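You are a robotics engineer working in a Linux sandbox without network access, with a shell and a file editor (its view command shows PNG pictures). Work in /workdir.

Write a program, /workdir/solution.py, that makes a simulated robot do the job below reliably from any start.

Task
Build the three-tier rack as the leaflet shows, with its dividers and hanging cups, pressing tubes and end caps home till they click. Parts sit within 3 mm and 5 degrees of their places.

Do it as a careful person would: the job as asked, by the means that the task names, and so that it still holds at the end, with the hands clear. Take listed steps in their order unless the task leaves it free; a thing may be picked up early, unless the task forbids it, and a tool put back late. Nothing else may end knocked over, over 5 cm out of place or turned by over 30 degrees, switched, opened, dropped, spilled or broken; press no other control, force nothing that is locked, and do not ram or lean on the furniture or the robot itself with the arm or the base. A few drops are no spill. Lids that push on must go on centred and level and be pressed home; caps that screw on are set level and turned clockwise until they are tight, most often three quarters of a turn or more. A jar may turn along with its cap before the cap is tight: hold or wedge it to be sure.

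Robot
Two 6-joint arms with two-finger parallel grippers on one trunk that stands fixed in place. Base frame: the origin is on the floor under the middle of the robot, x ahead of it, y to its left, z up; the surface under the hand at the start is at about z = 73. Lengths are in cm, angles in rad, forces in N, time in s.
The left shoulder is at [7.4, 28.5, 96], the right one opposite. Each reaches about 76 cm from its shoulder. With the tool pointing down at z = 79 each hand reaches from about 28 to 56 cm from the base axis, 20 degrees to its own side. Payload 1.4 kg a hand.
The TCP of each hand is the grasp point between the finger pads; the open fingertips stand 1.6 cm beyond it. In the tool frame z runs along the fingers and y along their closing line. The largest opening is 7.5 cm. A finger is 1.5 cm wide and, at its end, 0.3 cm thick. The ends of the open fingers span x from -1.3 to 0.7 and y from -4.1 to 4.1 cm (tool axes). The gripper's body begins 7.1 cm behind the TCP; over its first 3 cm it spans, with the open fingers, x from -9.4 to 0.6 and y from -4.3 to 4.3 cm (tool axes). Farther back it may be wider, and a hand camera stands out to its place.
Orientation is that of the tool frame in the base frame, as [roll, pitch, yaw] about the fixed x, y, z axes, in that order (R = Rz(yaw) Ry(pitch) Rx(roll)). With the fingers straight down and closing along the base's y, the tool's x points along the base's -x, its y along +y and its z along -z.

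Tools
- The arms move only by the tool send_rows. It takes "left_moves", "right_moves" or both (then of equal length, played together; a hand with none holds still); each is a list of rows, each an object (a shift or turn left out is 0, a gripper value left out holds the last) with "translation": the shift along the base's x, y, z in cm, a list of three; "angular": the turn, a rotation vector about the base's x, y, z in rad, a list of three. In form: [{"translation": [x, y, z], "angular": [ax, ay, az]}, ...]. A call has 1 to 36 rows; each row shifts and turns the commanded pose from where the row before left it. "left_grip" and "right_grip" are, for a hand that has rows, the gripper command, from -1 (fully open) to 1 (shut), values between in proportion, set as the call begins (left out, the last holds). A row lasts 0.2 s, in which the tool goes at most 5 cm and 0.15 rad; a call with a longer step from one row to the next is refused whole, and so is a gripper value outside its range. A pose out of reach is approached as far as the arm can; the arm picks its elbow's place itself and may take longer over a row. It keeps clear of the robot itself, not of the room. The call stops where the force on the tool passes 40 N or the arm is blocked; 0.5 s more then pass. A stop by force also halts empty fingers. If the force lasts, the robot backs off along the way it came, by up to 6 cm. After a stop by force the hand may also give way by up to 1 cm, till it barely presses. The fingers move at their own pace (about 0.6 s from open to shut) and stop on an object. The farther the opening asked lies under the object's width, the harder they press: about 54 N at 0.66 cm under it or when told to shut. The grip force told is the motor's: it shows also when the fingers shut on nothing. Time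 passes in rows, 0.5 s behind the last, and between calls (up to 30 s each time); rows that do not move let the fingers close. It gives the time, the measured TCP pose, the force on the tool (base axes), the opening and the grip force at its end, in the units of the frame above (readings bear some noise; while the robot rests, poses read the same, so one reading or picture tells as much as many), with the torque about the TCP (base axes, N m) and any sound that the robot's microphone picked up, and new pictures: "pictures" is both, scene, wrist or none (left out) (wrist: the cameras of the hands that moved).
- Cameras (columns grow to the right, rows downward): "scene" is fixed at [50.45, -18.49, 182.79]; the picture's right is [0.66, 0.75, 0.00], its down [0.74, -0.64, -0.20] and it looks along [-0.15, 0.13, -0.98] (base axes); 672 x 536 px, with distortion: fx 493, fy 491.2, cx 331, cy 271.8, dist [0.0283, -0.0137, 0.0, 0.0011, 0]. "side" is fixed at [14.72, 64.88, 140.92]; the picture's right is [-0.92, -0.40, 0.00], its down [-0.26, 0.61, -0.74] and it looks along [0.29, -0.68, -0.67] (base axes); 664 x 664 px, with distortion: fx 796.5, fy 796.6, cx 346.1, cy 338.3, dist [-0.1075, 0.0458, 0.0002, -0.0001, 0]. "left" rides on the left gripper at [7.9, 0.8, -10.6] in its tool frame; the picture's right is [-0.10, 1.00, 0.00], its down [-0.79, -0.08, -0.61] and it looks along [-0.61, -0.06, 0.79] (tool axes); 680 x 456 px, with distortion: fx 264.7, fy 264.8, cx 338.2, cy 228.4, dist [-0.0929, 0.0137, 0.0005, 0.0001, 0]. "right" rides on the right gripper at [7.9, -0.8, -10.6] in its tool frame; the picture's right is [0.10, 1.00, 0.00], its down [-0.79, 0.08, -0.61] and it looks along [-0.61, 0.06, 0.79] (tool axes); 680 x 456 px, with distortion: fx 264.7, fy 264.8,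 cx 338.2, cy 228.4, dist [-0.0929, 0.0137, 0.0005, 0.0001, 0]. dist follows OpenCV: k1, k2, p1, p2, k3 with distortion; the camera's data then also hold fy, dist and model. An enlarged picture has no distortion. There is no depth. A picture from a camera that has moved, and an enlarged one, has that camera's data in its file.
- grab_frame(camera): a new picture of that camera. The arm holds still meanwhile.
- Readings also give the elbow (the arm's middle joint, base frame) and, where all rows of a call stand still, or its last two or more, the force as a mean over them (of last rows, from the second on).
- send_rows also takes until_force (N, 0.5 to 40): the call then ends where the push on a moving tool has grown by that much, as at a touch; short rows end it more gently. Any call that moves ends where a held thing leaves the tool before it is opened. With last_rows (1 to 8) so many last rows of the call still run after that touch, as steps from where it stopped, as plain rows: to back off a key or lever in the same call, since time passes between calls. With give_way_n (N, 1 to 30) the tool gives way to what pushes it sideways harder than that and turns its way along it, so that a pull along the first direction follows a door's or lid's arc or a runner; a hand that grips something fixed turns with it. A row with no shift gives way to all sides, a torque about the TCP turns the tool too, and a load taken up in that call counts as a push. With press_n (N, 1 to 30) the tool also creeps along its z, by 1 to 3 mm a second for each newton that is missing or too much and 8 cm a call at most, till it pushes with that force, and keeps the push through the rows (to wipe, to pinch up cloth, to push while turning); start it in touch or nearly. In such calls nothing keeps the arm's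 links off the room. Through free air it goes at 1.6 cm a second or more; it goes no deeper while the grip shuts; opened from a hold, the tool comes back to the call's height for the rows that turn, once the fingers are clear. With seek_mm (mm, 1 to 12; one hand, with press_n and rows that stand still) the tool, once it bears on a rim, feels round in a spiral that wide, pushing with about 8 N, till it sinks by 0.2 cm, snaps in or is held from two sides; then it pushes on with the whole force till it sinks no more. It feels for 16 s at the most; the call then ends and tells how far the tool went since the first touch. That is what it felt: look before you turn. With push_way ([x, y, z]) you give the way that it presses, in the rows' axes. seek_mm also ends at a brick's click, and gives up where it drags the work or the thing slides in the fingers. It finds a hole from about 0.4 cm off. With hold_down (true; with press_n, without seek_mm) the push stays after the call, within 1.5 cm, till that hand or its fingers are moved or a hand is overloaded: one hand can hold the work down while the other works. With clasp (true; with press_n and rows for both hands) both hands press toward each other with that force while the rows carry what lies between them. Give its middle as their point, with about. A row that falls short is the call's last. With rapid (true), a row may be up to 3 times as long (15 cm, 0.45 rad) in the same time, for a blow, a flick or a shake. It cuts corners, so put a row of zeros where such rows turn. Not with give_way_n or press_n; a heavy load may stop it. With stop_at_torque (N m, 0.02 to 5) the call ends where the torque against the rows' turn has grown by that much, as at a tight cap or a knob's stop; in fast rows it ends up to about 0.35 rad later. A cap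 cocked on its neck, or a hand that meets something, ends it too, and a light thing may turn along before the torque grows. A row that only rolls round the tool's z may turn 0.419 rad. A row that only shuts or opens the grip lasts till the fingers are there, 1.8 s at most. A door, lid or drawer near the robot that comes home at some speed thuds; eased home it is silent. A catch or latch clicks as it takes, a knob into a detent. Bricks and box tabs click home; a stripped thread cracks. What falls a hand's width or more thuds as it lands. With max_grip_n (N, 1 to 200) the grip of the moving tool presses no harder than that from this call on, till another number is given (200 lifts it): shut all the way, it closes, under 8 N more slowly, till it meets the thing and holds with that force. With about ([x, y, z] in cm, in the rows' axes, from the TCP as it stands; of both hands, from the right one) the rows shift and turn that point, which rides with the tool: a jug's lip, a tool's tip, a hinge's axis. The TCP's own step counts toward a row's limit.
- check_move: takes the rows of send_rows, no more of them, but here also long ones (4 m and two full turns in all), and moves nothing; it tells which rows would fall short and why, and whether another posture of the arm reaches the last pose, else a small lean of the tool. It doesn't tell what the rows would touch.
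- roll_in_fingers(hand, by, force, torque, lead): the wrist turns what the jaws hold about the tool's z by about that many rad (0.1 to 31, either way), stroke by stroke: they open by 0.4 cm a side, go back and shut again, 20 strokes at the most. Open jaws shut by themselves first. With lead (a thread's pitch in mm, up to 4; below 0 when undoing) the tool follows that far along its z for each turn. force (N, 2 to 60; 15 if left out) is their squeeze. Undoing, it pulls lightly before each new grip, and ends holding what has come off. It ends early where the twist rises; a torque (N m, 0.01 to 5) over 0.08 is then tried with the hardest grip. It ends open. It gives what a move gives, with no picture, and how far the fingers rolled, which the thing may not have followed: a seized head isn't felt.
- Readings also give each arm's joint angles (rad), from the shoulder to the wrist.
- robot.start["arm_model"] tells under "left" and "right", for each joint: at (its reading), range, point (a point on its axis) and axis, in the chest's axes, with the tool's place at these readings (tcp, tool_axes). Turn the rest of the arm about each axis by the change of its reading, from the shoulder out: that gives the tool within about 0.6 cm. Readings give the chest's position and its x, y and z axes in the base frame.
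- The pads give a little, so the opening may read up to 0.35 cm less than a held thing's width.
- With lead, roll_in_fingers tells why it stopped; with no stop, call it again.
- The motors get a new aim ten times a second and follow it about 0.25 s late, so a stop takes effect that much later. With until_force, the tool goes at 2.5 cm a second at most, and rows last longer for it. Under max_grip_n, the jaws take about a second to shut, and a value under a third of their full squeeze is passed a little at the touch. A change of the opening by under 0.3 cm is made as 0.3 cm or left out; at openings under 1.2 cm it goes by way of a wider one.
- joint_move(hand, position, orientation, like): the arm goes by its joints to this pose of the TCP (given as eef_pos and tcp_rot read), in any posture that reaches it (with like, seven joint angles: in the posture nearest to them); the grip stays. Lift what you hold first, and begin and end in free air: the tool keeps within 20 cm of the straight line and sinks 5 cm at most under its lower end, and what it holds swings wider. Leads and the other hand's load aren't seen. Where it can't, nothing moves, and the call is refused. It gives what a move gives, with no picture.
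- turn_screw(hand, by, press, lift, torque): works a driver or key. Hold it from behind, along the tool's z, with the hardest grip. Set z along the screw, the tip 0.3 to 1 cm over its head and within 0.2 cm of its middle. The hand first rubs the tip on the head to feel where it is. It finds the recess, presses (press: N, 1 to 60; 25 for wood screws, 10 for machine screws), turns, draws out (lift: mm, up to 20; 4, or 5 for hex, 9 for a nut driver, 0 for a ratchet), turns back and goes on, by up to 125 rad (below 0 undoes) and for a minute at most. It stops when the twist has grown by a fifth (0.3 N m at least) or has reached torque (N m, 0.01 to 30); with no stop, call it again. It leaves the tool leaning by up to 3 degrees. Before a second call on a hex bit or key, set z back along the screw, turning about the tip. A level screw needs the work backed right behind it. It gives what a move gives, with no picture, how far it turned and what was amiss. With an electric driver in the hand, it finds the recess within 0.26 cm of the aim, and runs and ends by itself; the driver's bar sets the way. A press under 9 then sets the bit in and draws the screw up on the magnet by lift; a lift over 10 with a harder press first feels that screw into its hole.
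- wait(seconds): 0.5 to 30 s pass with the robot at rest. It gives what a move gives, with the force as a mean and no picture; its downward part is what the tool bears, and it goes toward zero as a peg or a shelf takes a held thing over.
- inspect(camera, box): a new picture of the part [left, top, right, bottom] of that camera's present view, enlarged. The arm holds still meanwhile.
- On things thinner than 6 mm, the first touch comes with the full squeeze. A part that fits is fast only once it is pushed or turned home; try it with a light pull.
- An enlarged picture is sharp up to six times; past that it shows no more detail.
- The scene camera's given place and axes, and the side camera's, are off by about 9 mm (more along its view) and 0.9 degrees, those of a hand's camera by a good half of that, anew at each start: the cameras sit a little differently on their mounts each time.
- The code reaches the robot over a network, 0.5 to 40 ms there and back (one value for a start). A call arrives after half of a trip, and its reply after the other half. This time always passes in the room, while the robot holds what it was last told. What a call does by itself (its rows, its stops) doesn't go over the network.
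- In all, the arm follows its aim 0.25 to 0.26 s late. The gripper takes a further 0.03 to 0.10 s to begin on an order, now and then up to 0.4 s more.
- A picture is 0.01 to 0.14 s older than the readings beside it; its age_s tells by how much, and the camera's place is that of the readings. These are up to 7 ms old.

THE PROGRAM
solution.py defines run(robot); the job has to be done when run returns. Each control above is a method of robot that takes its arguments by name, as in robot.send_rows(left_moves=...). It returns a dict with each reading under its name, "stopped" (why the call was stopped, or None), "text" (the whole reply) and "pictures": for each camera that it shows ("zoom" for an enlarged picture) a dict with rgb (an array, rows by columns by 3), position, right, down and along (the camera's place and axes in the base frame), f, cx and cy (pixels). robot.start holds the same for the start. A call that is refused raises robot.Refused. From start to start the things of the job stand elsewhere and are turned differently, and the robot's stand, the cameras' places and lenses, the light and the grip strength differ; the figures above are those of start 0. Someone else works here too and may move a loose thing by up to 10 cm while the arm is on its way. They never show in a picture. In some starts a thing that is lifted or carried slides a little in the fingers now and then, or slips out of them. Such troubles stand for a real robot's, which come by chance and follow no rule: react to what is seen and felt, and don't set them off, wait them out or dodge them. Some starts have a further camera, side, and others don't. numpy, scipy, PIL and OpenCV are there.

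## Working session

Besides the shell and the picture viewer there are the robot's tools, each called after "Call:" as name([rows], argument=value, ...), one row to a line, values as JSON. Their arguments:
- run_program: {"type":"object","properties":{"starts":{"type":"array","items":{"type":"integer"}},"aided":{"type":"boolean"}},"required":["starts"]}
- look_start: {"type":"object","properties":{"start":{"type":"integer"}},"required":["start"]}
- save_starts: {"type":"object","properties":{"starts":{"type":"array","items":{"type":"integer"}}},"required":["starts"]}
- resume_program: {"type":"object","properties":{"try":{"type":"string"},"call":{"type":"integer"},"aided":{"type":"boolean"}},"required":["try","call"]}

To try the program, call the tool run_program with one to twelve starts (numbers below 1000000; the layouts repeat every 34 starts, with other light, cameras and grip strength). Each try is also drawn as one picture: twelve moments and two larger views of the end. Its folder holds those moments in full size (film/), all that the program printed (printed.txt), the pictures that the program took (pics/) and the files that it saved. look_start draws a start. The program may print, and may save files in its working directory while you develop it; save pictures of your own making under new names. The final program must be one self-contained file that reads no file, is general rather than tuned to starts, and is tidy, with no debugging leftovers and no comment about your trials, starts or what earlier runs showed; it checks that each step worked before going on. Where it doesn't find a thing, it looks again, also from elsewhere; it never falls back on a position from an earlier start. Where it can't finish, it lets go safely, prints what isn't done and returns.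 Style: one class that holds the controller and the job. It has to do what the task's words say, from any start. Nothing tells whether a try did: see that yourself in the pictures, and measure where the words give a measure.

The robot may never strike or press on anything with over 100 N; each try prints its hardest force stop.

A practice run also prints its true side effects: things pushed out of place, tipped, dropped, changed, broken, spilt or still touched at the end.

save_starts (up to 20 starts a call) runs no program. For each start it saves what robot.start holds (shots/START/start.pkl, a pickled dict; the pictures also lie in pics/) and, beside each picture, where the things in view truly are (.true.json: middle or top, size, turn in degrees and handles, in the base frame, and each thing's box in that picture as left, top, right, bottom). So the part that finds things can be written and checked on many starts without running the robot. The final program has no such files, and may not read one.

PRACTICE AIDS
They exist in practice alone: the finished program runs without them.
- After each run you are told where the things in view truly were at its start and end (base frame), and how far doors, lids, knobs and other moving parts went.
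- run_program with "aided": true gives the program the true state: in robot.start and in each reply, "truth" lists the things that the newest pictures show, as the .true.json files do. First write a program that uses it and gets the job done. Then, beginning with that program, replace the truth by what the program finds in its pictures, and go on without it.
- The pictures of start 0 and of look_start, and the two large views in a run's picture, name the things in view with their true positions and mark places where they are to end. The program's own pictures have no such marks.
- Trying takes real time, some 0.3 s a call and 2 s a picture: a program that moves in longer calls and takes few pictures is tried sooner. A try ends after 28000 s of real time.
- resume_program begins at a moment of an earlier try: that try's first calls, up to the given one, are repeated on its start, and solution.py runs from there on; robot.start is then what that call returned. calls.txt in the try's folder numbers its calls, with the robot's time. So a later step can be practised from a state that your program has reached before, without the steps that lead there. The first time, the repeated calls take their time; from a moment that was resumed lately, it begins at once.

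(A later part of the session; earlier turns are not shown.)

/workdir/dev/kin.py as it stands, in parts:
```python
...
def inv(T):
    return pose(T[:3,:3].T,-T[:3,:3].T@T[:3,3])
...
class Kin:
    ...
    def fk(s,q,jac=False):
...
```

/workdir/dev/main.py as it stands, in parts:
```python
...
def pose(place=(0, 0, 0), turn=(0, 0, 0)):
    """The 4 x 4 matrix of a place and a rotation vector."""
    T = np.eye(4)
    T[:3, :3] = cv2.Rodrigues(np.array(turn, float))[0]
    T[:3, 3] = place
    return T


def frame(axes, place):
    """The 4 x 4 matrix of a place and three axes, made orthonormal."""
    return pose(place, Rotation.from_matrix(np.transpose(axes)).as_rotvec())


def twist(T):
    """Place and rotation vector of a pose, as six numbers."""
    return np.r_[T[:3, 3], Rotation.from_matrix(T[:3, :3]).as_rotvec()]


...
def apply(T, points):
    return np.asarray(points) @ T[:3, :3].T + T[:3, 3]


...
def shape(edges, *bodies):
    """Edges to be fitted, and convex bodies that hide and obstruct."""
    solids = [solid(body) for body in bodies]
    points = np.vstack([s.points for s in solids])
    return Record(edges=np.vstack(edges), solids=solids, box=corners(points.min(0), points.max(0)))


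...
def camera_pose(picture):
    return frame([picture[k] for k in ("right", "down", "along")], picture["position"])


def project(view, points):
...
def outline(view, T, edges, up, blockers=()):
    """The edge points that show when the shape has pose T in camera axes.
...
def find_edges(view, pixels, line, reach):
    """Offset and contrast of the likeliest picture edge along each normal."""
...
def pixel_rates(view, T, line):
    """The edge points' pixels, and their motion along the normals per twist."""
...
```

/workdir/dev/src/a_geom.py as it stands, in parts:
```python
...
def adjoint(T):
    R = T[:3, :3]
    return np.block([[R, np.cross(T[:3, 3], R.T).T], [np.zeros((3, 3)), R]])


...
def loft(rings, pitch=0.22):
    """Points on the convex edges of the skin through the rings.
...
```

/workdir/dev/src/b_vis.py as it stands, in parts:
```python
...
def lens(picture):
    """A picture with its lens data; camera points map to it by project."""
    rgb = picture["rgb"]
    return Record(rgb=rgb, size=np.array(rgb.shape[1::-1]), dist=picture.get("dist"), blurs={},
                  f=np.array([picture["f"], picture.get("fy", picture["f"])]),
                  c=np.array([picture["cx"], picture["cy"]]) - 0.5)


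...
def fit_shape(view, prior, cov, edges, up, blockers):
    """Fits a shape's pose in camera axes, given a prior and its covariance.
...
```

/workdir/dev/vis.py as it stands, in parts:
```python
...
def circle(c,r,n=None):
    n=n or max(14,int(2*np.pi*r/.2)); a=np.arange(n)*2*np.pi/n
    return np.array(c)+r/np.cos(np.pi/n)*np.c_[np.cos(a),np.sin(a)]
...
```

View /workdir/dev/g.png

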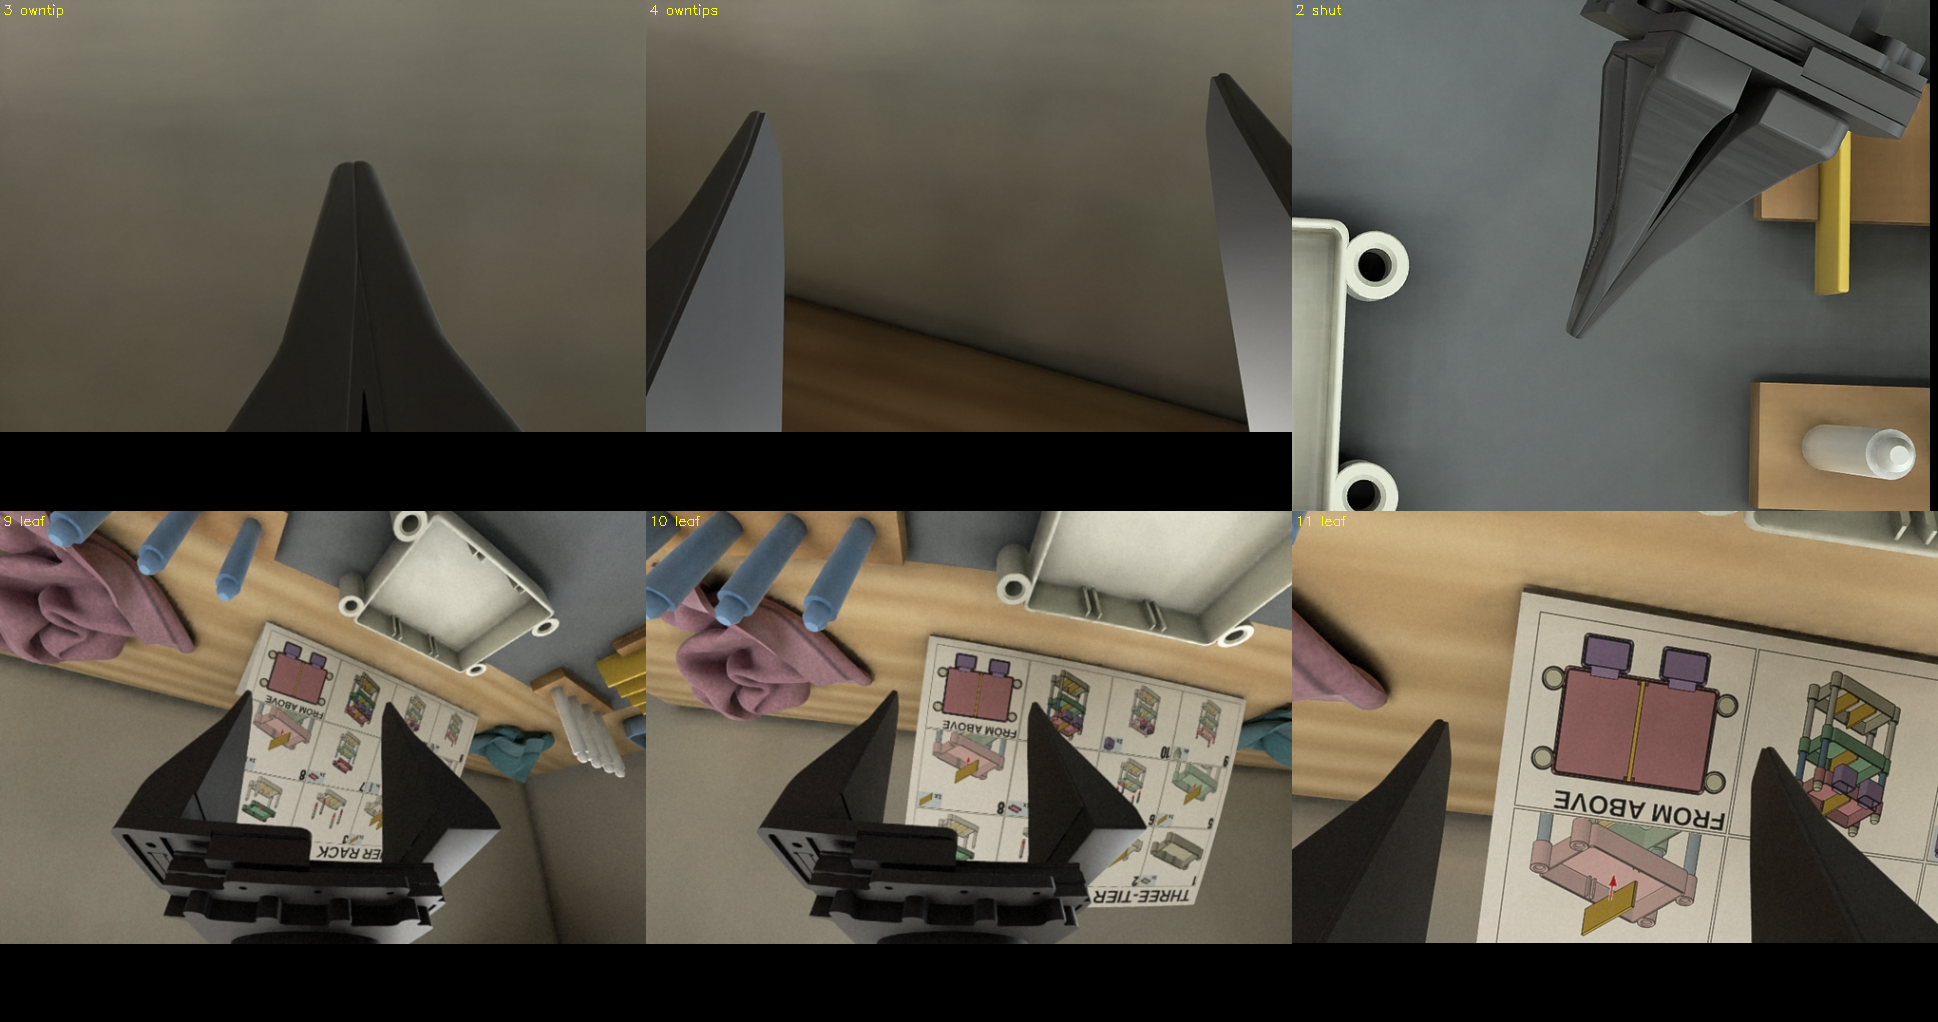

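```bash
cd /workdir; cat > dev/bundle.py <<'E'
import sys,pickle,time; sys.path.insert(0,'dev')
from main import *
np.set_printoptions(precision=3,suppress=True,linewidth=170)
def overlay(v,T,line,ok=None,sc=1,im=None):
    u=project(v,apply(T,line.points))
    if im is None:
        im=cv2.resize(v.rgb[...,::-1],None,fx=sc,fy=sc,interpolation=cv2.INTER_CUBIC); im=(255*(im/255.)**.7).astype(np.uint8)
    for i,p in enumerate(u): cv2.circle(im,tuple(np.round(((p+.5)*sc-.5)*8).astype(int)),7,(0,255,0) if ok is None or ok[i] else (0,0,255),-1,cv2.LINE_AA,3)
    return im
def montage(ims,n,out='dev/g.png',sc=1):
    if sc!=1: ims=[cv2.resize(i,None,fx=sc,fy=sc,interpolation=cv2.INTER_AREA) for i in ims]
    h=max(i.shape[0] for i in ims); w=max(i.shape[1] for i in ims)
    ims=[cv2.copyMakeBorder(i,0,h-i.shape[0],0,w-i.shape[1],0) for i in ims]
    while len(ims)%n: ims.append(np.zeros((h,w,3),np.uint8))
    cv2.imwrite(out,np.vstack([np.hstack(ims[i:i+n]) for i in range(0,len(ims),n)]))
def bundle(obs,make,p,sig,reaches=(10,7,5,4,3,3,3),covs=None):
    """obs: Records(view,A (camera from group),g group, arg, up); pose = A@pose(x_g)."""
    p=np.array(p,float); p0=p.copy(); sig=np.array(sig,float); G=len(covs); x=np.zeros((G,6)); P=len(p)
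    for reach in reaches:
        n=P+6*G; H=np.zeros((n,n)); b=np.zeros(n); cache={}; q=[]
        for o in obs:
            if o.arg not in cache:
                s=make(p,o.arg); D=[]
                for k in range(P):
                    e=make(p+1e-6*np.eye(P)[k],o.arg).edges
                    if len(e)!=len(s.edges): e=2*s.edges-make(p-1e-6*np.eye(P)[k],o.arg).edges
                    D.append((e-s.edges)[:,:3]/1e-6)
                cache[o.arg]=s,np.array(D)
            s,D=cache[o.arg]; T=o.A@pose(x[o.g,:3],x[o.g,3:])
            line=outline(o.view,T,s.edges,o.up,[(T,s.solids)]+getattr(o,'block',[])); o.T=T; o.line=line
            if len(line.points)<5: o.ok=None; continue
            u,r=pixel_rates(o.view,T,line); off,m=find_edges(o.view,u,line,reach)
            w=np.minimum(m/.02,1)**2/(1+(off/(.4*reach))**2)**1.5
            Jp=(D[:,line.kept]*r[None,:,:3]).sum(-1).T; J=np.c_[Jp,r]; idx=np.r_[np.arange(P),P+6*o.g+np.arange(6)]
            H[np.ix_(idx,idx)]+=(J.T*w)@J; b[idx]+=(J.T*w)@off; o.ok=(abs(off)<1.2)&(m>.005); q.append(o.ok.mean())
        H[:P,:P]+=np.diag(1/sig**2); b[:P]-=(p-p0)/sig**2
        for g in range(G):
            i=slice(P+6*g,P+6*g+6); I=inv(covs[g]); H[i,i]+=I; b[i]-=I@x[g]
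        d=np.linalg.solve(H,b); p+=d[:P]; x+=d[P:].reshape(G,6)
    print('q',np.mean(q),'p',p,'\nsd',np.sqrt(np.diag(inv(H))[:P]))
    return p,x
E
cat > dev/h1.py <<'E'
from bundle import *
def toolpose(r,h): return frame(Rotation.from_euler('xyz',r[h+'_tcp_rot']).as_matrix().T,r[h+'_eef_pos'])
M={'left':[],'right':[]}; ims=[]
for s in range(34):
    st=pickle.load(open(f'shots/{s}/start.pkl','rb'))
    for h in M:
        M[h].append(twist(inv(toolpose(st,h))@camera_pose(st['pictures'][h])))
        if s<6 and h=='left': ims.append((255*(st['pictures'][h]['rgb'][150:400,100:580,::-1]/255.)**.6).astype(np.uint8))
for h in M: print(np.mean(M[h],0),np.std(M[h],0))
montage([cv2.resize(i,None,fx=2,fy=2,interpolation=cv2.INTER_CUBIC) for i in ims],2)
E
cd /workdir; PYTHONPATH=dev python dev/h1.py
```

```text
Traceback (most recent call last):
  File "/workdir/dev/h1.py", line 1, in <module>
    from bundle import *
  File "/workdir/dev/bundle.py", line 2, in <module>
    from main import *
  File "/workdir/dev/main.py", line 11, in <module>
    import cv2
ModuleNotFoundError: No module named 'cv2'
```

View /workdir/dev/g.png

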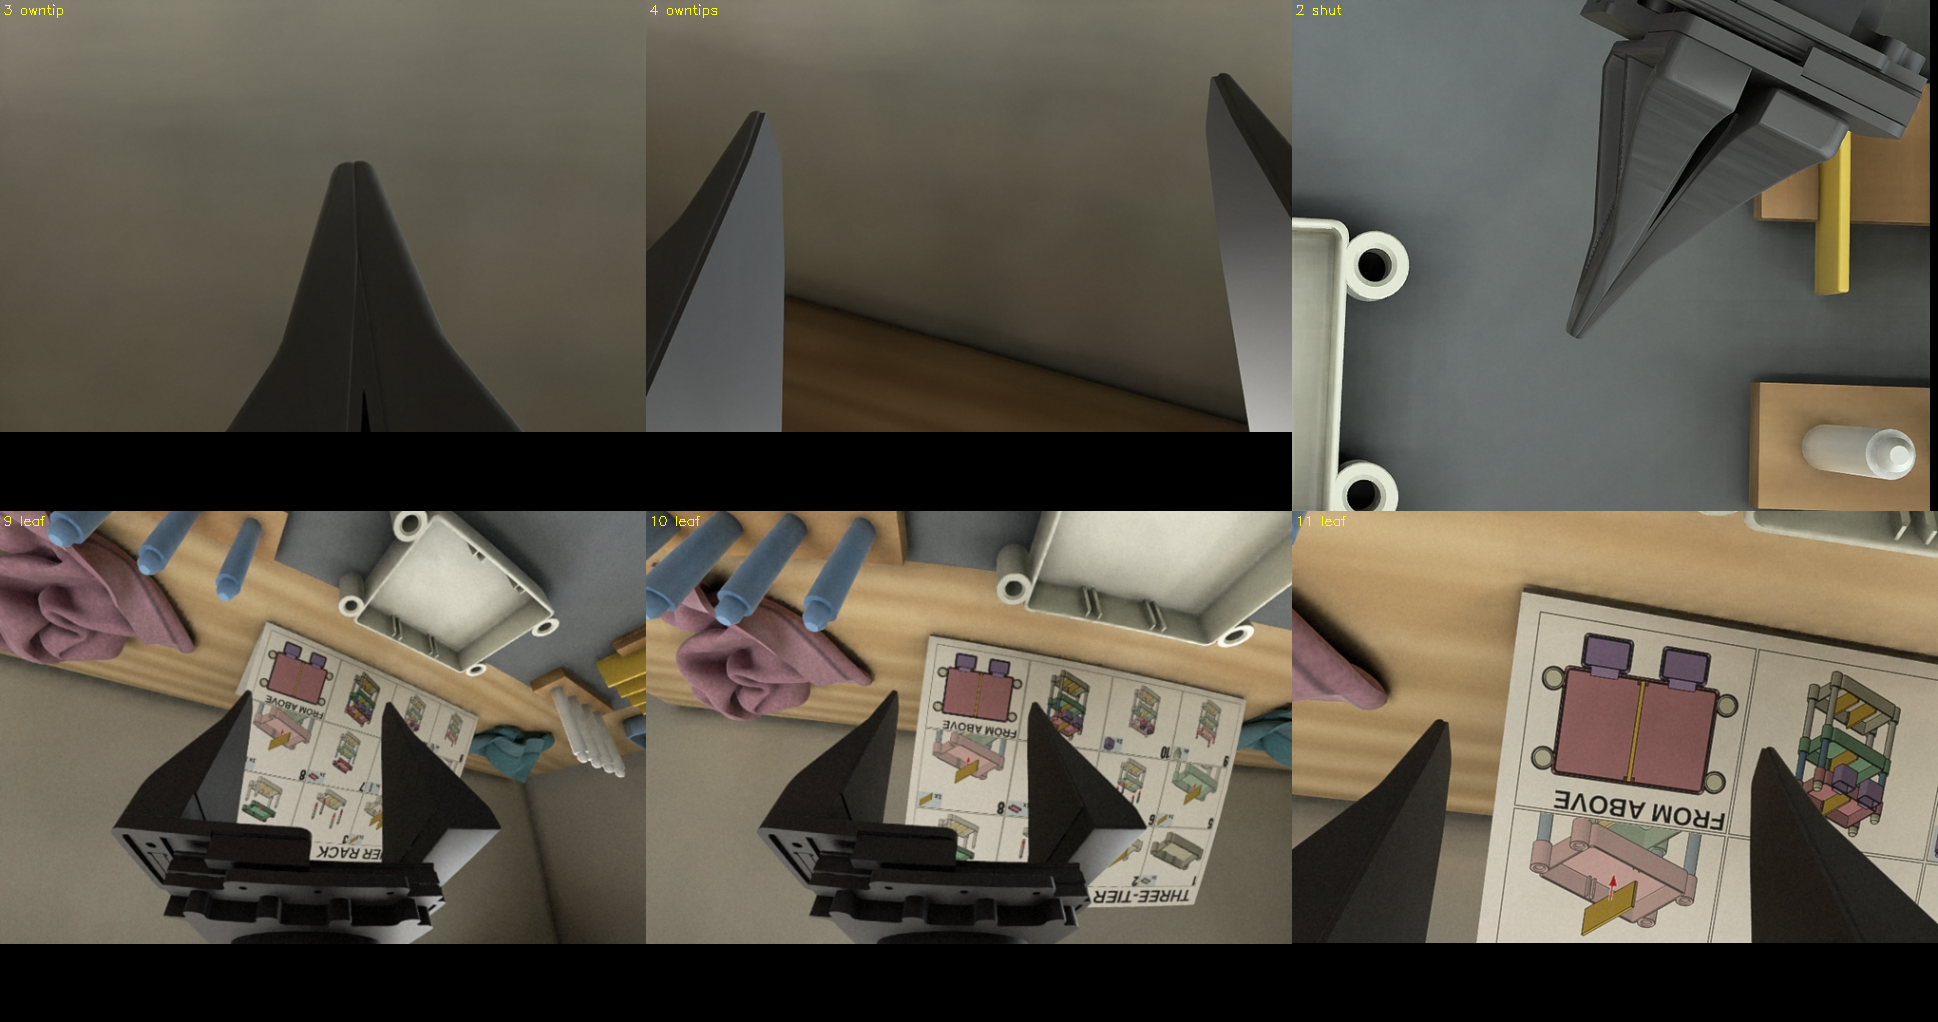

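```bash
cd /workdir; python dev/h1.py
```

```text
[  7.97    0.775 -10.627  -0.496  -0.547   1.601] [0.077 0.073 0.022 0.001 0.001 0.001]
[  7.945  -0.761 -10.658  -0.534  -0.484   1.415] [0.067 0.062 0.041 0.001 0.001 0.001]
```

View /workdir/dev/g.png

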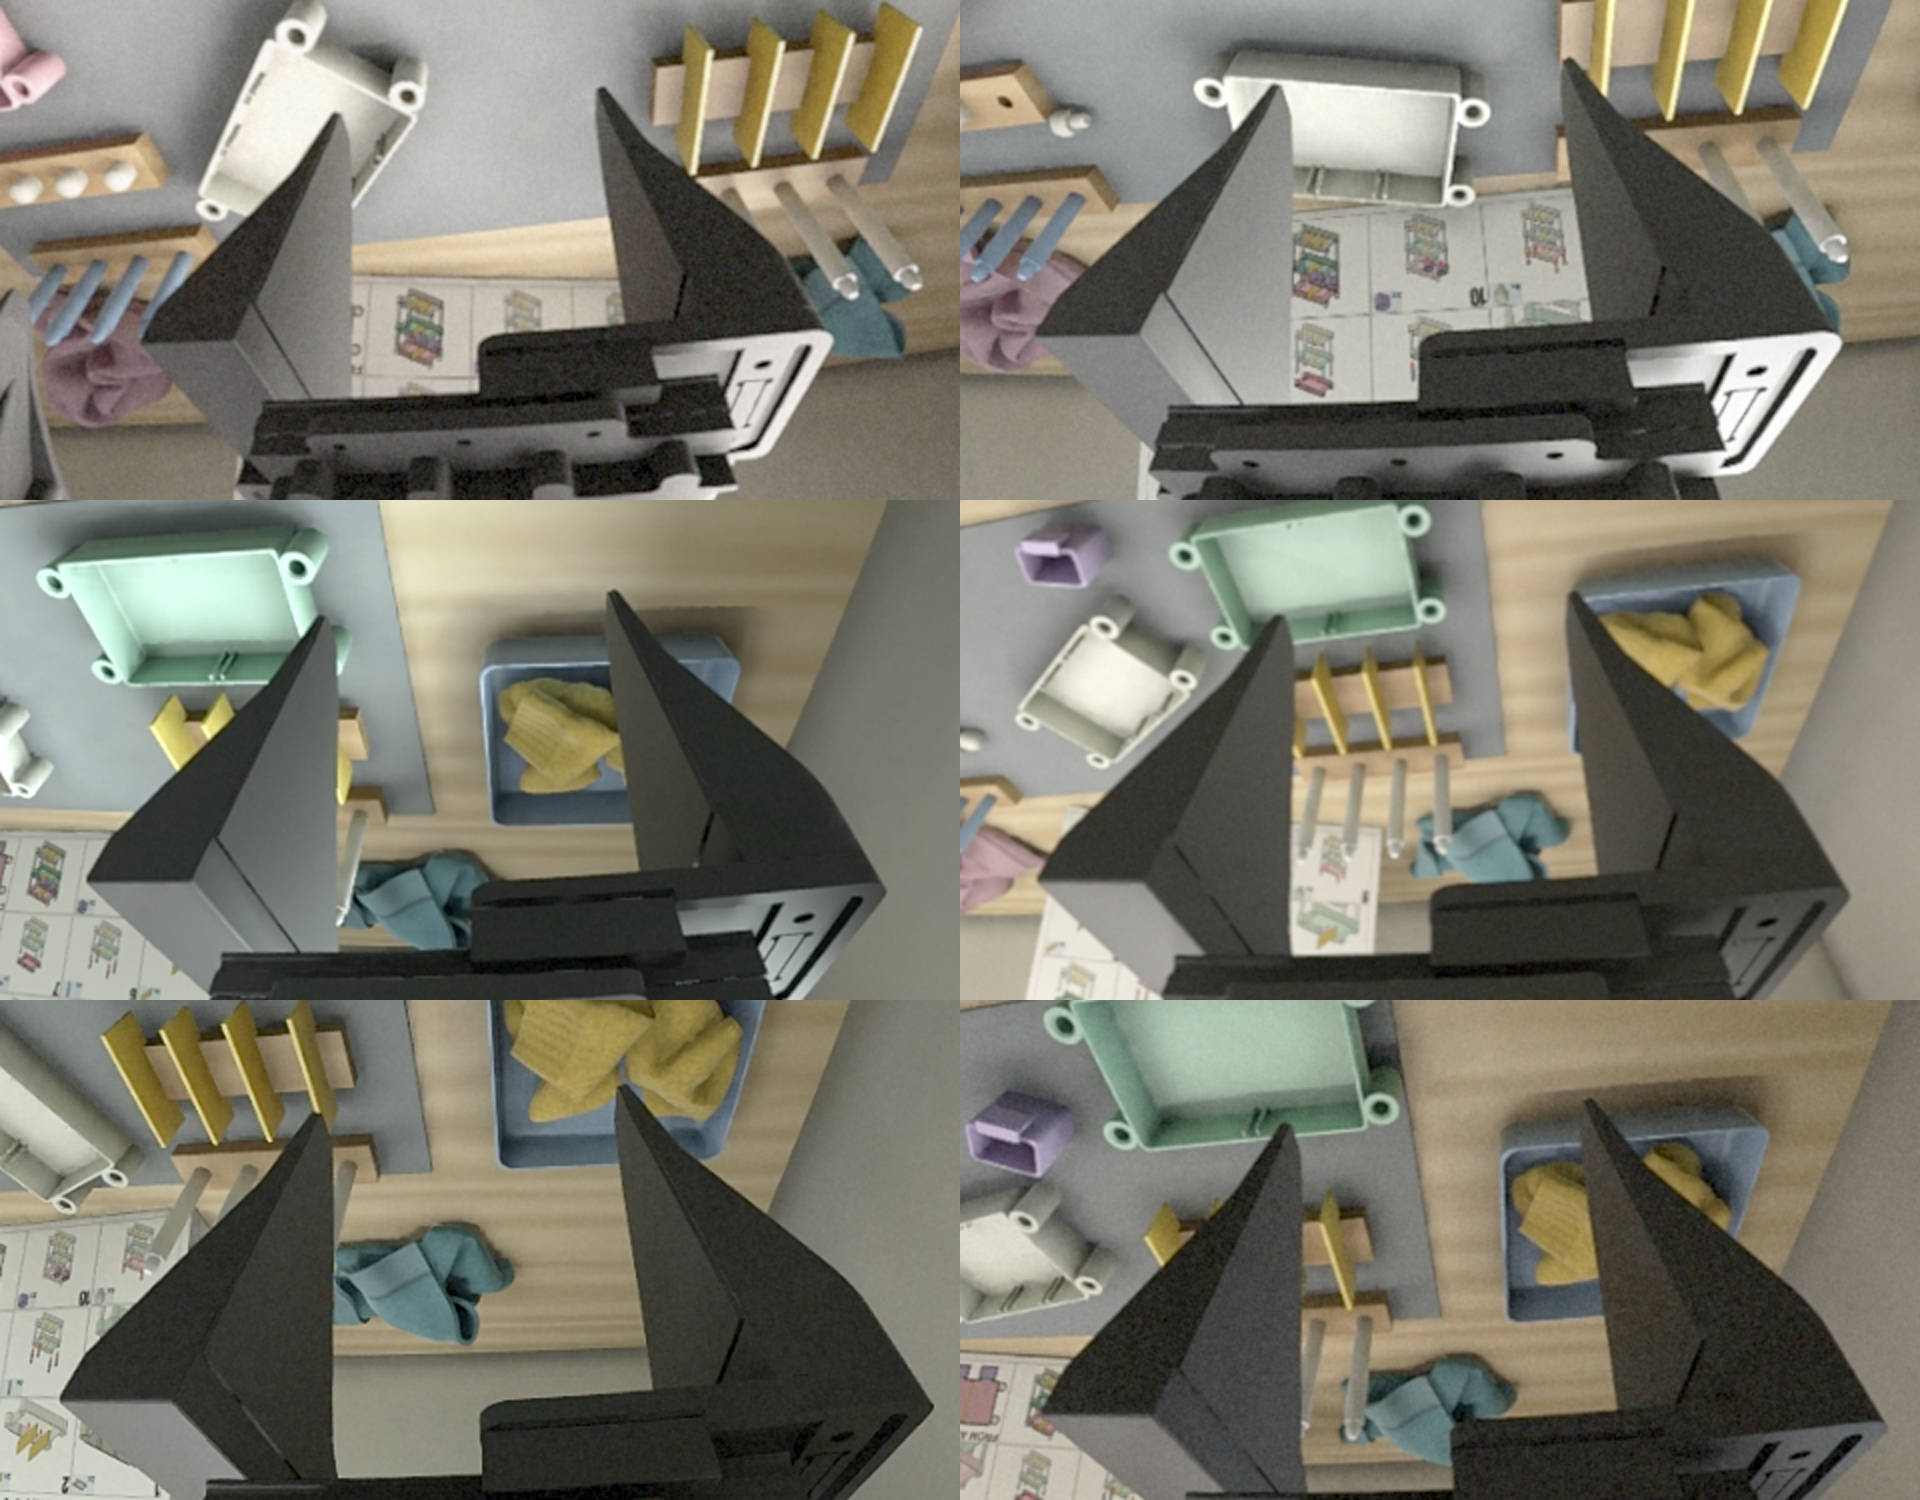

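```bash
cd /workdir; cat > dev/c2.py <<'E'
from bundle import *
import kin
def toolpose(r,h): return frame(Rotation.from_euler('xyz',r[h+'_tcp_rot']).as_matrix().T,r[h+'_eef_pos'])
M=[]
for s in range(34):
    st=pickle.load(open(f'shots/{s}/start.pkl','rb')); h='left'
    k=kin.Kin(st['arm_model'][h],np.array(st['chest position']))
    F=k.fk(np.array(st[h+'_joint angles'])[kin.J]); C=camera_pose(st['pictures'][h])
    M.append(np.r_[twist(inv(F)@C),twist(inv(F)@toolpose(st,h))])
np.set_printoptions(precision=4)
print(np.mean(M,0),'\n',np.std(M,0)); print(st['pictures']['left']['right'].tolist(),st['left_joint angles'],st['left_tcp_rot'])
st=pickle.load(open(f'shots/8/start.pkl','rb')); k=kin.Kin(st['arm_model'][h],np.array(st['chest position'])); M=[]
for e in pickle.load(open('runs/006_start8/log.pkl','rb')):
    if e['cam']=='left':
        F=k.fk(np.array(e['r'][h+'_joint angles'])[kin.J]); C=camera_pose(e['pic'])
        if e['box'] is None: M.append(np.r_[twist(inv(F)@C),twist(inv(F)@toolpose(e['r'],h))])
print(np.array(M))
E
python dev/c2.py
```

```text
[  7.9735   0.7768 -10.6303  -0.4966  -0.5476   1.6013  -0.      -0.      -0.0066   0.0001  -0.0004   0.    ] 
 [0.0764 0.0726 0.0248 0.0013 0.0015 0.0013 0.0339 0.0213 0.0236 0.001  0.0011 0.0012]
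[0.0966, 0.9953, 0.014] [-0.6, 0.077, 0.0, 1.602, 1.456, 1.58, -0.6] [3.129, 0.002, -3.141]
[[  7.8834   0.7135 -10.6132  -0.4976  -0.5506   1.6016   0.0303  -0.0092  -0.0307   0.0009  -0.0007  -0.0001]
 [  7.9066   0.9008 -10.6279  -0.4972  -0.5468   1.6035  -0.0263   0.0028  -0.0158  -0.001   -0.0013  -0.0011]
 [  7.8633   0.6575 -10.6142  -0.4984  -0.5509   1.6009   0.0012  -0.0451   0.0019   0.0002  -0.0001  -0.0002]
 [  7.9413   0.8207 -10.6122  -0.4958  -0.5491   1.6033   0.0308  -0.0089  -0.0115   0.002    0.0014   0.0003]
 [  7.8488   0.7399 -10.5753  -0.4966  -0.5483   1.6031   0.0582  -0.0201   0.0403   0.0004   0.0016   0.0002]
 [  7.8815   0.7953 -10.5263  -0.4972  -0.5481   1.6032   0.0386   0.0396   0.0421  -0.0004   0.0005   0.0001]
 [  7.87     0.7716 -10.5623  -0.4959  -0.5475   1.6034   0.0709   0.0098   0.0275  -0.0007   0.0015   0.0002]
 [  7.8512   0.7674 -10.5737  -0.4978  -0.5475   1.6032   0.0034   0.0482   0.0154  -0.0026   0.0008  -0.0011]]
```

```bash
cd /workdir; cat > dev/h2.py <<'E'
from bundle import *
MT={'left':pose([7.96,0.77,-10.64],[-0.4963,-0.5474,1.6013]),'right':pose([7.96,-0.77,-10.64],[-0.534,-0.484,1.415])}
def make(p,w):
    zt,z1,z2,z3,z4, n0,n2,n4, f0,f1,f4, t0,t2,t3,t4,dy=p
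    lin=lambda z,za,zb,a,b:a+(b-a)*(z-za)/(zb-za)
    rows=[(zt,n0,f0,t0),(z1,lin(z1,zt,z2,n0,n2),f1,lin(z1,zt,z2,t0,t2)),(z2,n2,lin(z2,z1,z4,f1,f4),t2),(z3,lin(z3,z2,z4,n2,n4),lin(z3,z1,z4,f1,f4),t3),(z4,n4,f4,t4)][::-1]
    R=[np.array([(n,w/2+dy+t,z),(f,w/2+dy+0.3*t,z),(f,w/2+dy,z),(n,w/2+dy,z)]) for z,n,f,t in rows]
    R.append(np.tile(R[-1].mean(0),(4,1)))
    e=loft(R,0.12); e=e[~((e[:,1]<w/2+dy+.01)&(e[:,0]>0)&(e[:,2]<zt-.01))]
    m=np.tile([1,-1,1],5)[:13]; m[9:]=1,1,-1,1
    b=np.vstack(R[-3:]); b2=np.vstack(R[:3])
    return shape([e,e*m],b,b*(1,-1,1),b2,b2*(1,-1,1))
p=[1.6,.7,-1,-4,-5.8,.55,.7,.7,-.6,-1.2,-6.5,.3,.85,2.2,2.6,0]
obs=[];covs=[]
sh=make(p,7.5); cov=np.diag(np.r_[.4,.4,.6,.008,.008,.008]**2)
def add(pics,h):
    Mi=inv(MT[h]); v,w=pics[0]; A=adjoint(MT[h]); c=A@cov@A.T
    f=fit_shape(v,Mi,c,make(p,w).edges,np.zeros(3),lambda T:[(T,make(p,w).solids)])
    return f,c
try: p=pickle.load(open('dev/h2.pkl','rb'))
except Exception: pass
F=[]
for s in range(34):
    st=pickle.load(open(f'shots/{s}/start.pkl','rb'))
    for h in MT:
        v=lens(st['pictures'][h]); f,c=add([(v,7.5)],h); F.append((f.quality,*twist(MT[h]@f.T)))
        if f.quality>.45:
            obs.append(Record(view=v,A=f.T,g=len(covs),arg=7.5,up=np.zeros(3),h=h)); covs.append(c)
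F=np.array(F); print(len(obs),F[:,0].round(2))
p,x=bundle(obs,make,p,[.01,.3,.3,.3,.3,.01,.03,.1,.01,.2,.5,.03,.2,.3,.3,.01],(5,4,3,3),covs)
E=np.array([twist(inv(MT[o.h])@inv(o.T)) for o in obs]); print('cam frame err mean',E.mean(0),'std',E.std(0))
E=np.array([twist(MT[o.h]@o.T) for o in obs]); print('tool frame err mean',E.mean(0),'std',E.std(0))
pickle.dump(p,open('dev/h2.pkl','wb'))
montage([overlay(o.view,o.T,o.line,o.ok,2)[300:760,200:1160] for o in obs[:12:2]],2)
E
rm -f dev/h2.pkl; python dev/h2.py; python dev/h2.py
```

```text
68 [0.64 0.56 0.58 0.6  0.61 0.58 0.54 0.57 0.6  0.59 0.57 0.61 0.58 0.56 0.64 0.54 0.61 0.59 0.6  0.61 0.62 0.57 0.58 0.67 0.54 0.57 0.62 0.58 0.54 0.63 0.59 0.61 0.53
 0.64 0.6  0.59 0.64 0.65 0.59 0.61 0.64 0.57 0.6  0.55 0.63 0.54 0.57 0.62 0.49 0.59 0.6  0.56 0.57 0.57 0.55 0.56 0.57 0.6  0.59 0.6  0.58 0.61 0.62 0.56 0.65 0.62
 0.54 0.63]
q 0.8450947493091197 p [ 1.61   0.376 -1.275 -5.192 -5.637  0.539  0.738  1.148 -0.588 -1.671 -5.594  0.241  0.604  1.841  1.865 -0.004] 
sd [0.01  0.065 0.027 0.034 0.268 0.009 0.016 0.037 0.009 0.044 0.178 0.005 0.009 0.022 0.03  0.009]
cam frame err mean [ 0.017 -0.104  0.262 -0.002 -0.002  0.001] std [0.254 0.301 0.574 0.006 0.005 0.006]
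tool frame err mean [ 0.098  0.005 -0.258 -0.001  0.002 -0.002] std [0.403 0.294 0.541 0.006 0.006 0.005]
68 [0.83 0.84 0.83 0.84 0.8  0.83 0.86 0.89 0.9  0.88 0.85 0.88 0.79 0.88 0.86 0.88 0.87 0.89 0.86 0.88 0.86 0.88 0.81 0.87 0.86 0.86 0.85 0.89 0.78 0.85 0.83 0.85 0.74
 0.85 0.88 0.88 0.88 0.88 0.86 0.89 0.84 0.87 0.83 0.83 0.86 0.84 0.87 0.87 0.84 0.9  0.85 0.84 0.8  0.87 0.81 0.84 0.83 0.88 0.87 0.84 0.76 0.88 0.86 0.83 0.87 0.87
 0.79 0.84]
q 0.8567687348912167 p [ 1.61   0.32  -1.366 -5.151 -5.586  0.527  0.785  1.227 -0.581 -1.727 -5.548  0.24   0.57   1.715  1.791 -0.003] 
sd [0.01  0.057 0.028 0.06  0.266 0.009 0.016 0.037 0.009 0.038 0.173 0.005 0.01  0.026 0.055 0.009]
cam frame err mean [ 0.032 -0.068  0.263 -0.001 -0.003  0.002] std [0.264 0.294 0.573 0.007 0.007 0.006]
tool frame err mean [ 0.113  0.002 -0.245 -0.001  0.001 -0.003] std [0.402 0.295 0.539 0.008 0.007 0.005]
```

View /workdir/dev/g.png

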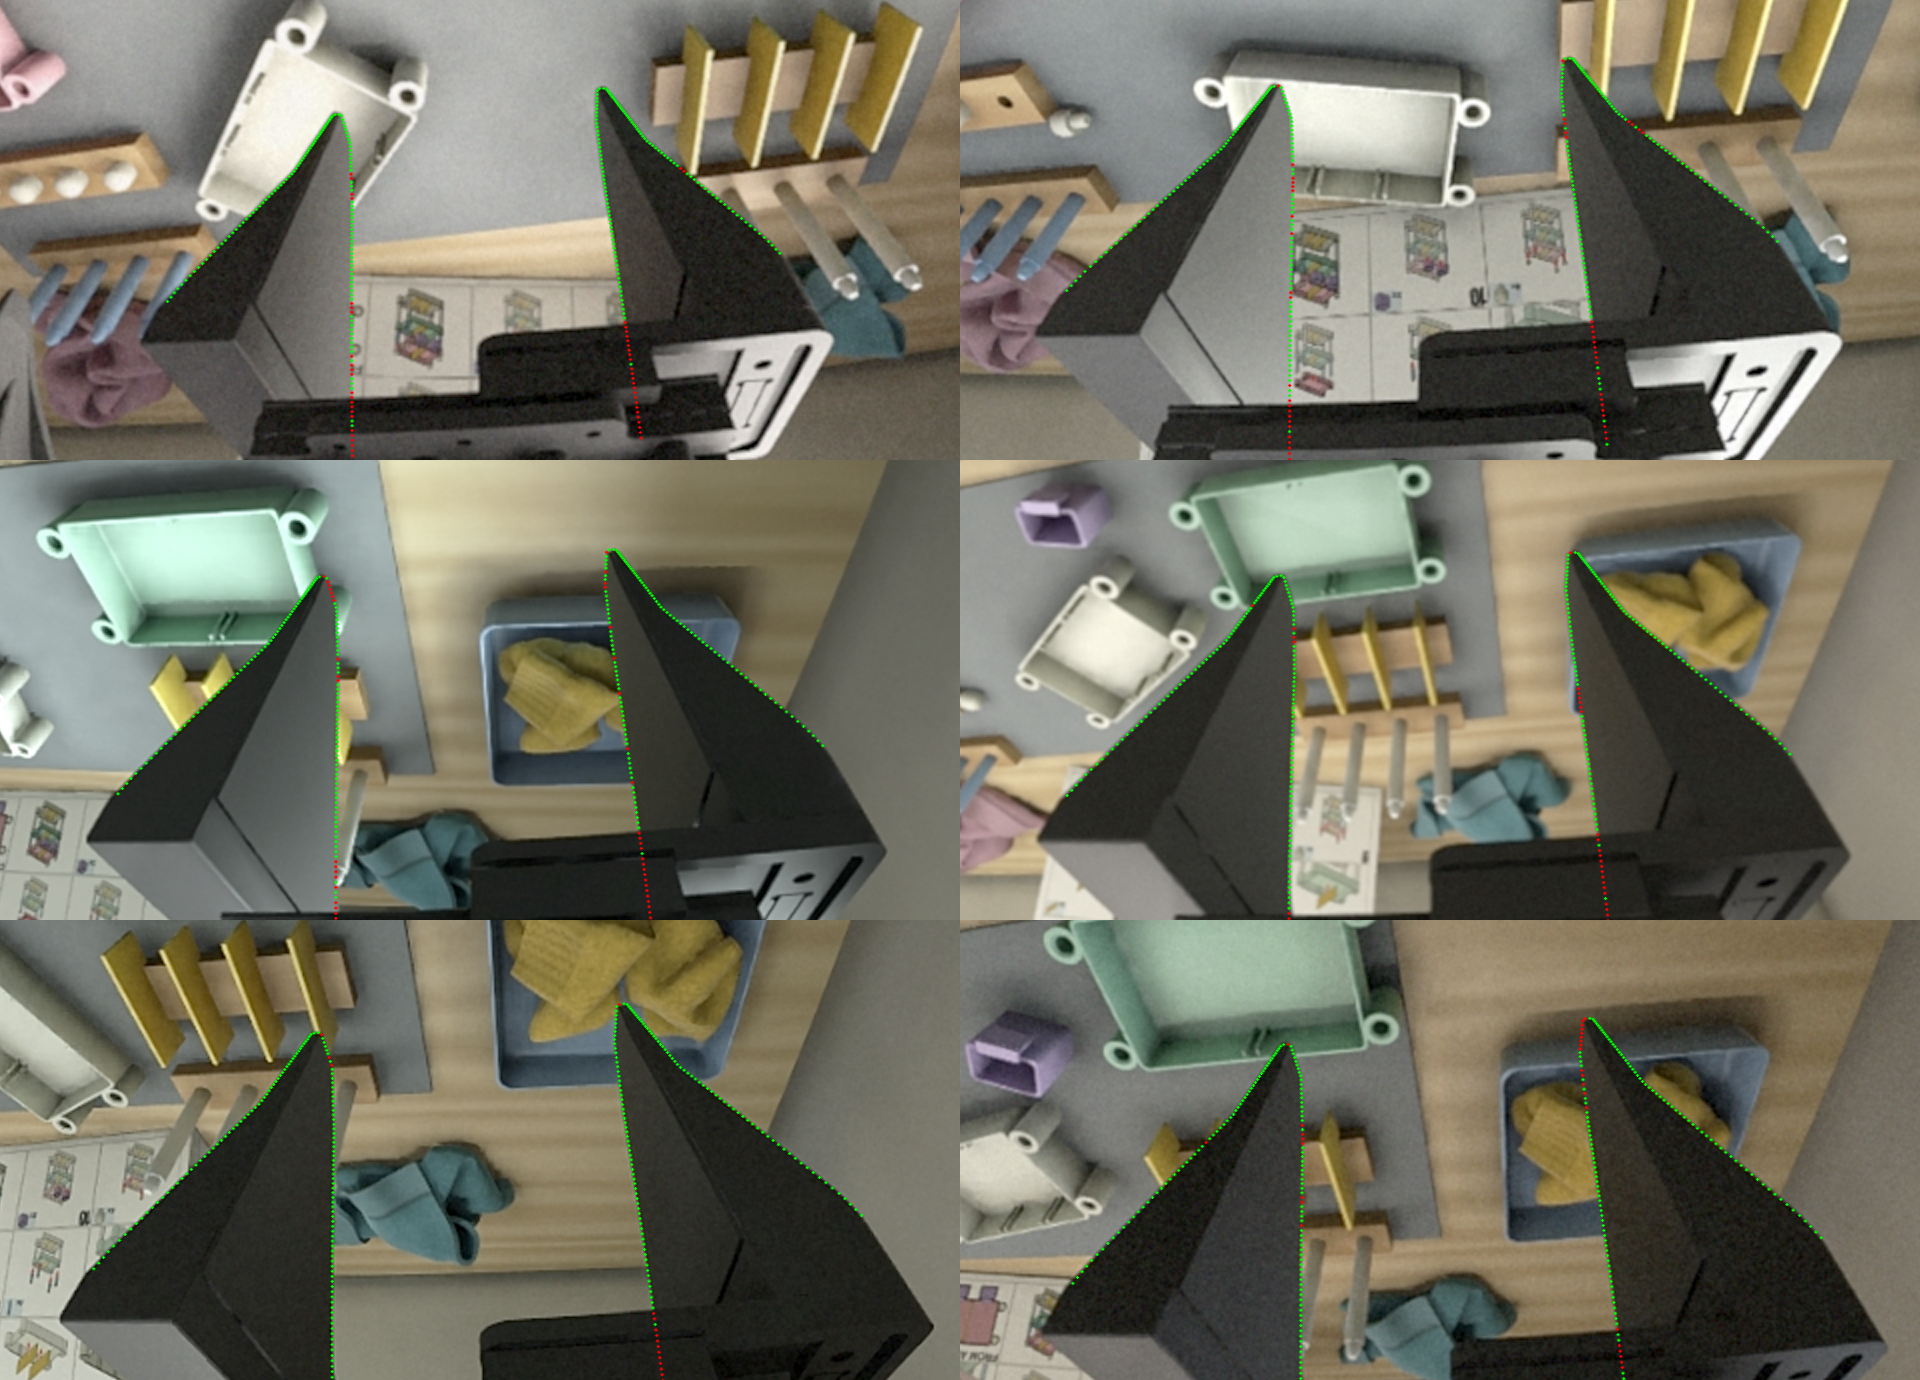

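```bash
cd /workdir; cat > dev/h3.py <<'E'
from bundle import *
MT={'left':pose([7.96,0.77,-10.64],[-0.4963,-0.5474,1.6013]),'right':pose([7.96,-0.77,-10.64],[-0.534,-0.484,1.415])}
def make(p,w):
    zt,z1,z2,z3, n0,n2,n3, f0,f1,f3, t0,t2,t3,dy=p
    lin=lambda z,za,zb,a,b:a+(b-a)*(z-za)/(zb-za)
    rows=[(zt,n0,f0,t0),(z1,lin(z1,zt,z2,n0,n2),f1,lin(z1,zt,z2,t0,t2)),(z2,n2,lin(z2,z1,z3,f1,f3),t2),(z3,n3,f3,t3)][::-1]
    R=[np.array([(n,w/2+dy+t,z),(f,w/2+dy+0.3*t,z),(f,w/2+dy,z),(n,w/2+dy,z)]) for z,n,f,t in rows]
    R.append(np.tile(R[-1].mean(0),(4,1)))
    e=loft(R,0.1); e=e[~((e[:,1]<w/2+dy+.01)&(e[:,0]>0)&(e[:,2]<zt-.01))]
    e=e[~((e[:,0]<0)&(e[:,2]<(-2.5 if w>3 else 3)))]
    m=np.tile([1,-1,1],5)[:13]; m[9:]=1,1,-1,1
    b=np.vstack(R[-3:]); b2=np.vstack(R[:2])
    return shape([e,e*m],b,b*(1,-1,1),b2,b2*(1,-1,1))
p=[1.6,.32,-1.37,-4.9,.53,.78,1.1,-.58,-1.73,-5.2,.24,.57,1.7,0]
obs=[];covs=[]; cov=np.diag(np.r_[.28,.28,.57,.006,.006,.006]**2)
def first(v,h):
    Mi=inv(MT[h]); A=adjoint(MT[h]); c=A@cov@A.T
    return fit_shape(v,Mi,c,make(p,7.5).edges,np.zeros(3),lambda T:[(T,make(p,7.5).solids)]),c
G={}
for s in range(34):
    st=pickle.load(open(f'shots/{s}/start.pkl','rb'))
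    for h in MT:
        v=lens(st['pictures'][h]); f,c=first(v,h); G[s,h]=len(covs),f.T
        obs.append(Record(view=v,A=f.T,g=len(covs),arg=7.5,up=np.zeros(3),h=h)); covs.append(c*100)
for run,s,idx in [('007_start26',26,[3,4,9,10,11]),('007_start13',13,[3,4,9,10,11]),('007_start23',23,[3,4,9,10,11]),('006_start8',8,[55,62,64,66,67])]:
    L=pickle.load(open(f'runs/{run}/log.pkl','rb'))
    for i in idx:
        e=L[i]; h=e['cam']; w=e['r'][h+'_width']; g,T=G[s,h]
        full=[x for x in L if x['cam']==h and x['box'] is None]
        A=T
        if e['box'] is not None:
            F=frame(Rotation.from_euler('xyz',e['r'][h+'_tcp_rot']).as_matrix().T,e['r'][h+'_eef_pos'])
            print(run,i,h,w,twist(inv(F@MT[h])@camera_pose(e['pic'])),e['pic']['cx'],e['pic']['cy'],e['pic']['f'],e['box'])
        if w>7.4: w=7.5
        obs.append(Record(view=lens(e['pic']),A=A,g=g,arg=w,up=np.zeros(3),h=h))
p,x=bundle(obs,make,p,[.3,.3,.3,.3,.3,.3,.3,.01,.2,.5,.03,.2,.3,.1],(7,5,4,3,3,3),covs)
E=np.array([twist(inv(MT[o.h])@inv(o.T)) for o in obs[:68]]); print('cam frame err mean',E.mean(0),'std',E.std(0)); print(E[:,2].reshape(-1,2).T)
montage([overlay(o.view,o.T,o.line,o.ok,1) for o in [obs[i] for i in (68,69,72,73,74,77,84,85,86)]],3,sc=.95)
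E
python dev/h3.py
```

```text
007_start26 3 left 0.0 [ 0.1    0.002 -0.005  0.001  0.001  0.   ] 329.2 349.4 1563.8 [283, 170, 397, 246]
007_start26 4 left 7.46 [ 0.051  0.004 -0.009  0.001  0.001  0.   ] 333.6 198.2 881.6 [240, 170, 440, 304]
007_start26 11 right 7.49 [-0.047  0.058  0.06   0.002 -0.001 -0.   ] 335.3 312.6 611.3 [200, 100, 480, 288]
007_start13 3 left 0.0 [-0.037  0.053 -0.064 -0.     0.002  0.001] 329.2 349.4 1563.8 [283, 170, 397, 246]
007_start13 4 left 7.48 [-0.005  0.065 -0.054 -0.     0.001 -0.   ] 333.6 198.2 881.6 [240, 170, 440, 304]
007_start13 11 right 7.51 [ 0.033  0.05   0.028  0.002 -0.001 -0.   ] 335.3 312.6 611.3 [200, 100, 480, 288]
007_start23 3 left 0.0 [ 0.006 -0.053  0.103  0.     0.002  0.001] 329.2 349.4 1563.8 [283, 170, 397, 246]
007_start23 4 left 7.5 [-0.008 -0.009  0.075  0.001  0.     0.   ] 333.6 198.2 881.6 [240, 170, 440, 304]
007_start23 11 right 7.5 [-0.05  -0.015 -0.057  0.001 -0.001 -0.   ] 335.3 312.6 611.3 [200, 100, 480, 288]
q 0.9277692256800641 p [ 1.516  0.126 -1.222 -4.879  0.503  0.636  0.832 -0.58  -1.791 -4.842  0.232  0.669  2.051 -0.062] 
sd [0.159 0.161 0.159 0.272 0.015 0.022 0.045 0.01  0.027 0.189 0.003 0.004 0.096 0.003]
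cam frame err mean [ 0.047 -0.235  0.404 -0.017 -0.004  0.002] std [0.294 0.317 0.568 0.007 0.008 0.006]
[[-0.815  0.558  0.48   0.647  1.183  1.018  0.022 -0.72  -0.522  0.585  0.815  0.671  1.202  0.161  0.314 -0.304  0.151  0.152  0.03   1.078  0.034  1.029  0.379
   0.591  0.385  0.248  0.313  0.015  0.556  0.811  1.265 -0.069 -0.121 -0.319]
 [-0.086  1.778 -0.035  0.69   0.83   0.526  1.239  1.021  0.408 -0.242  0.774  0.251  1.133  0.877 -0.272 -0.563 -0.799  1.201 -0.278  0.775  0.655  0.865  0.898
   0.428  0.823  1.308  0.649  0.437  0.004 -0.016  0.457  0.552 -0.603 -0.049]]
```

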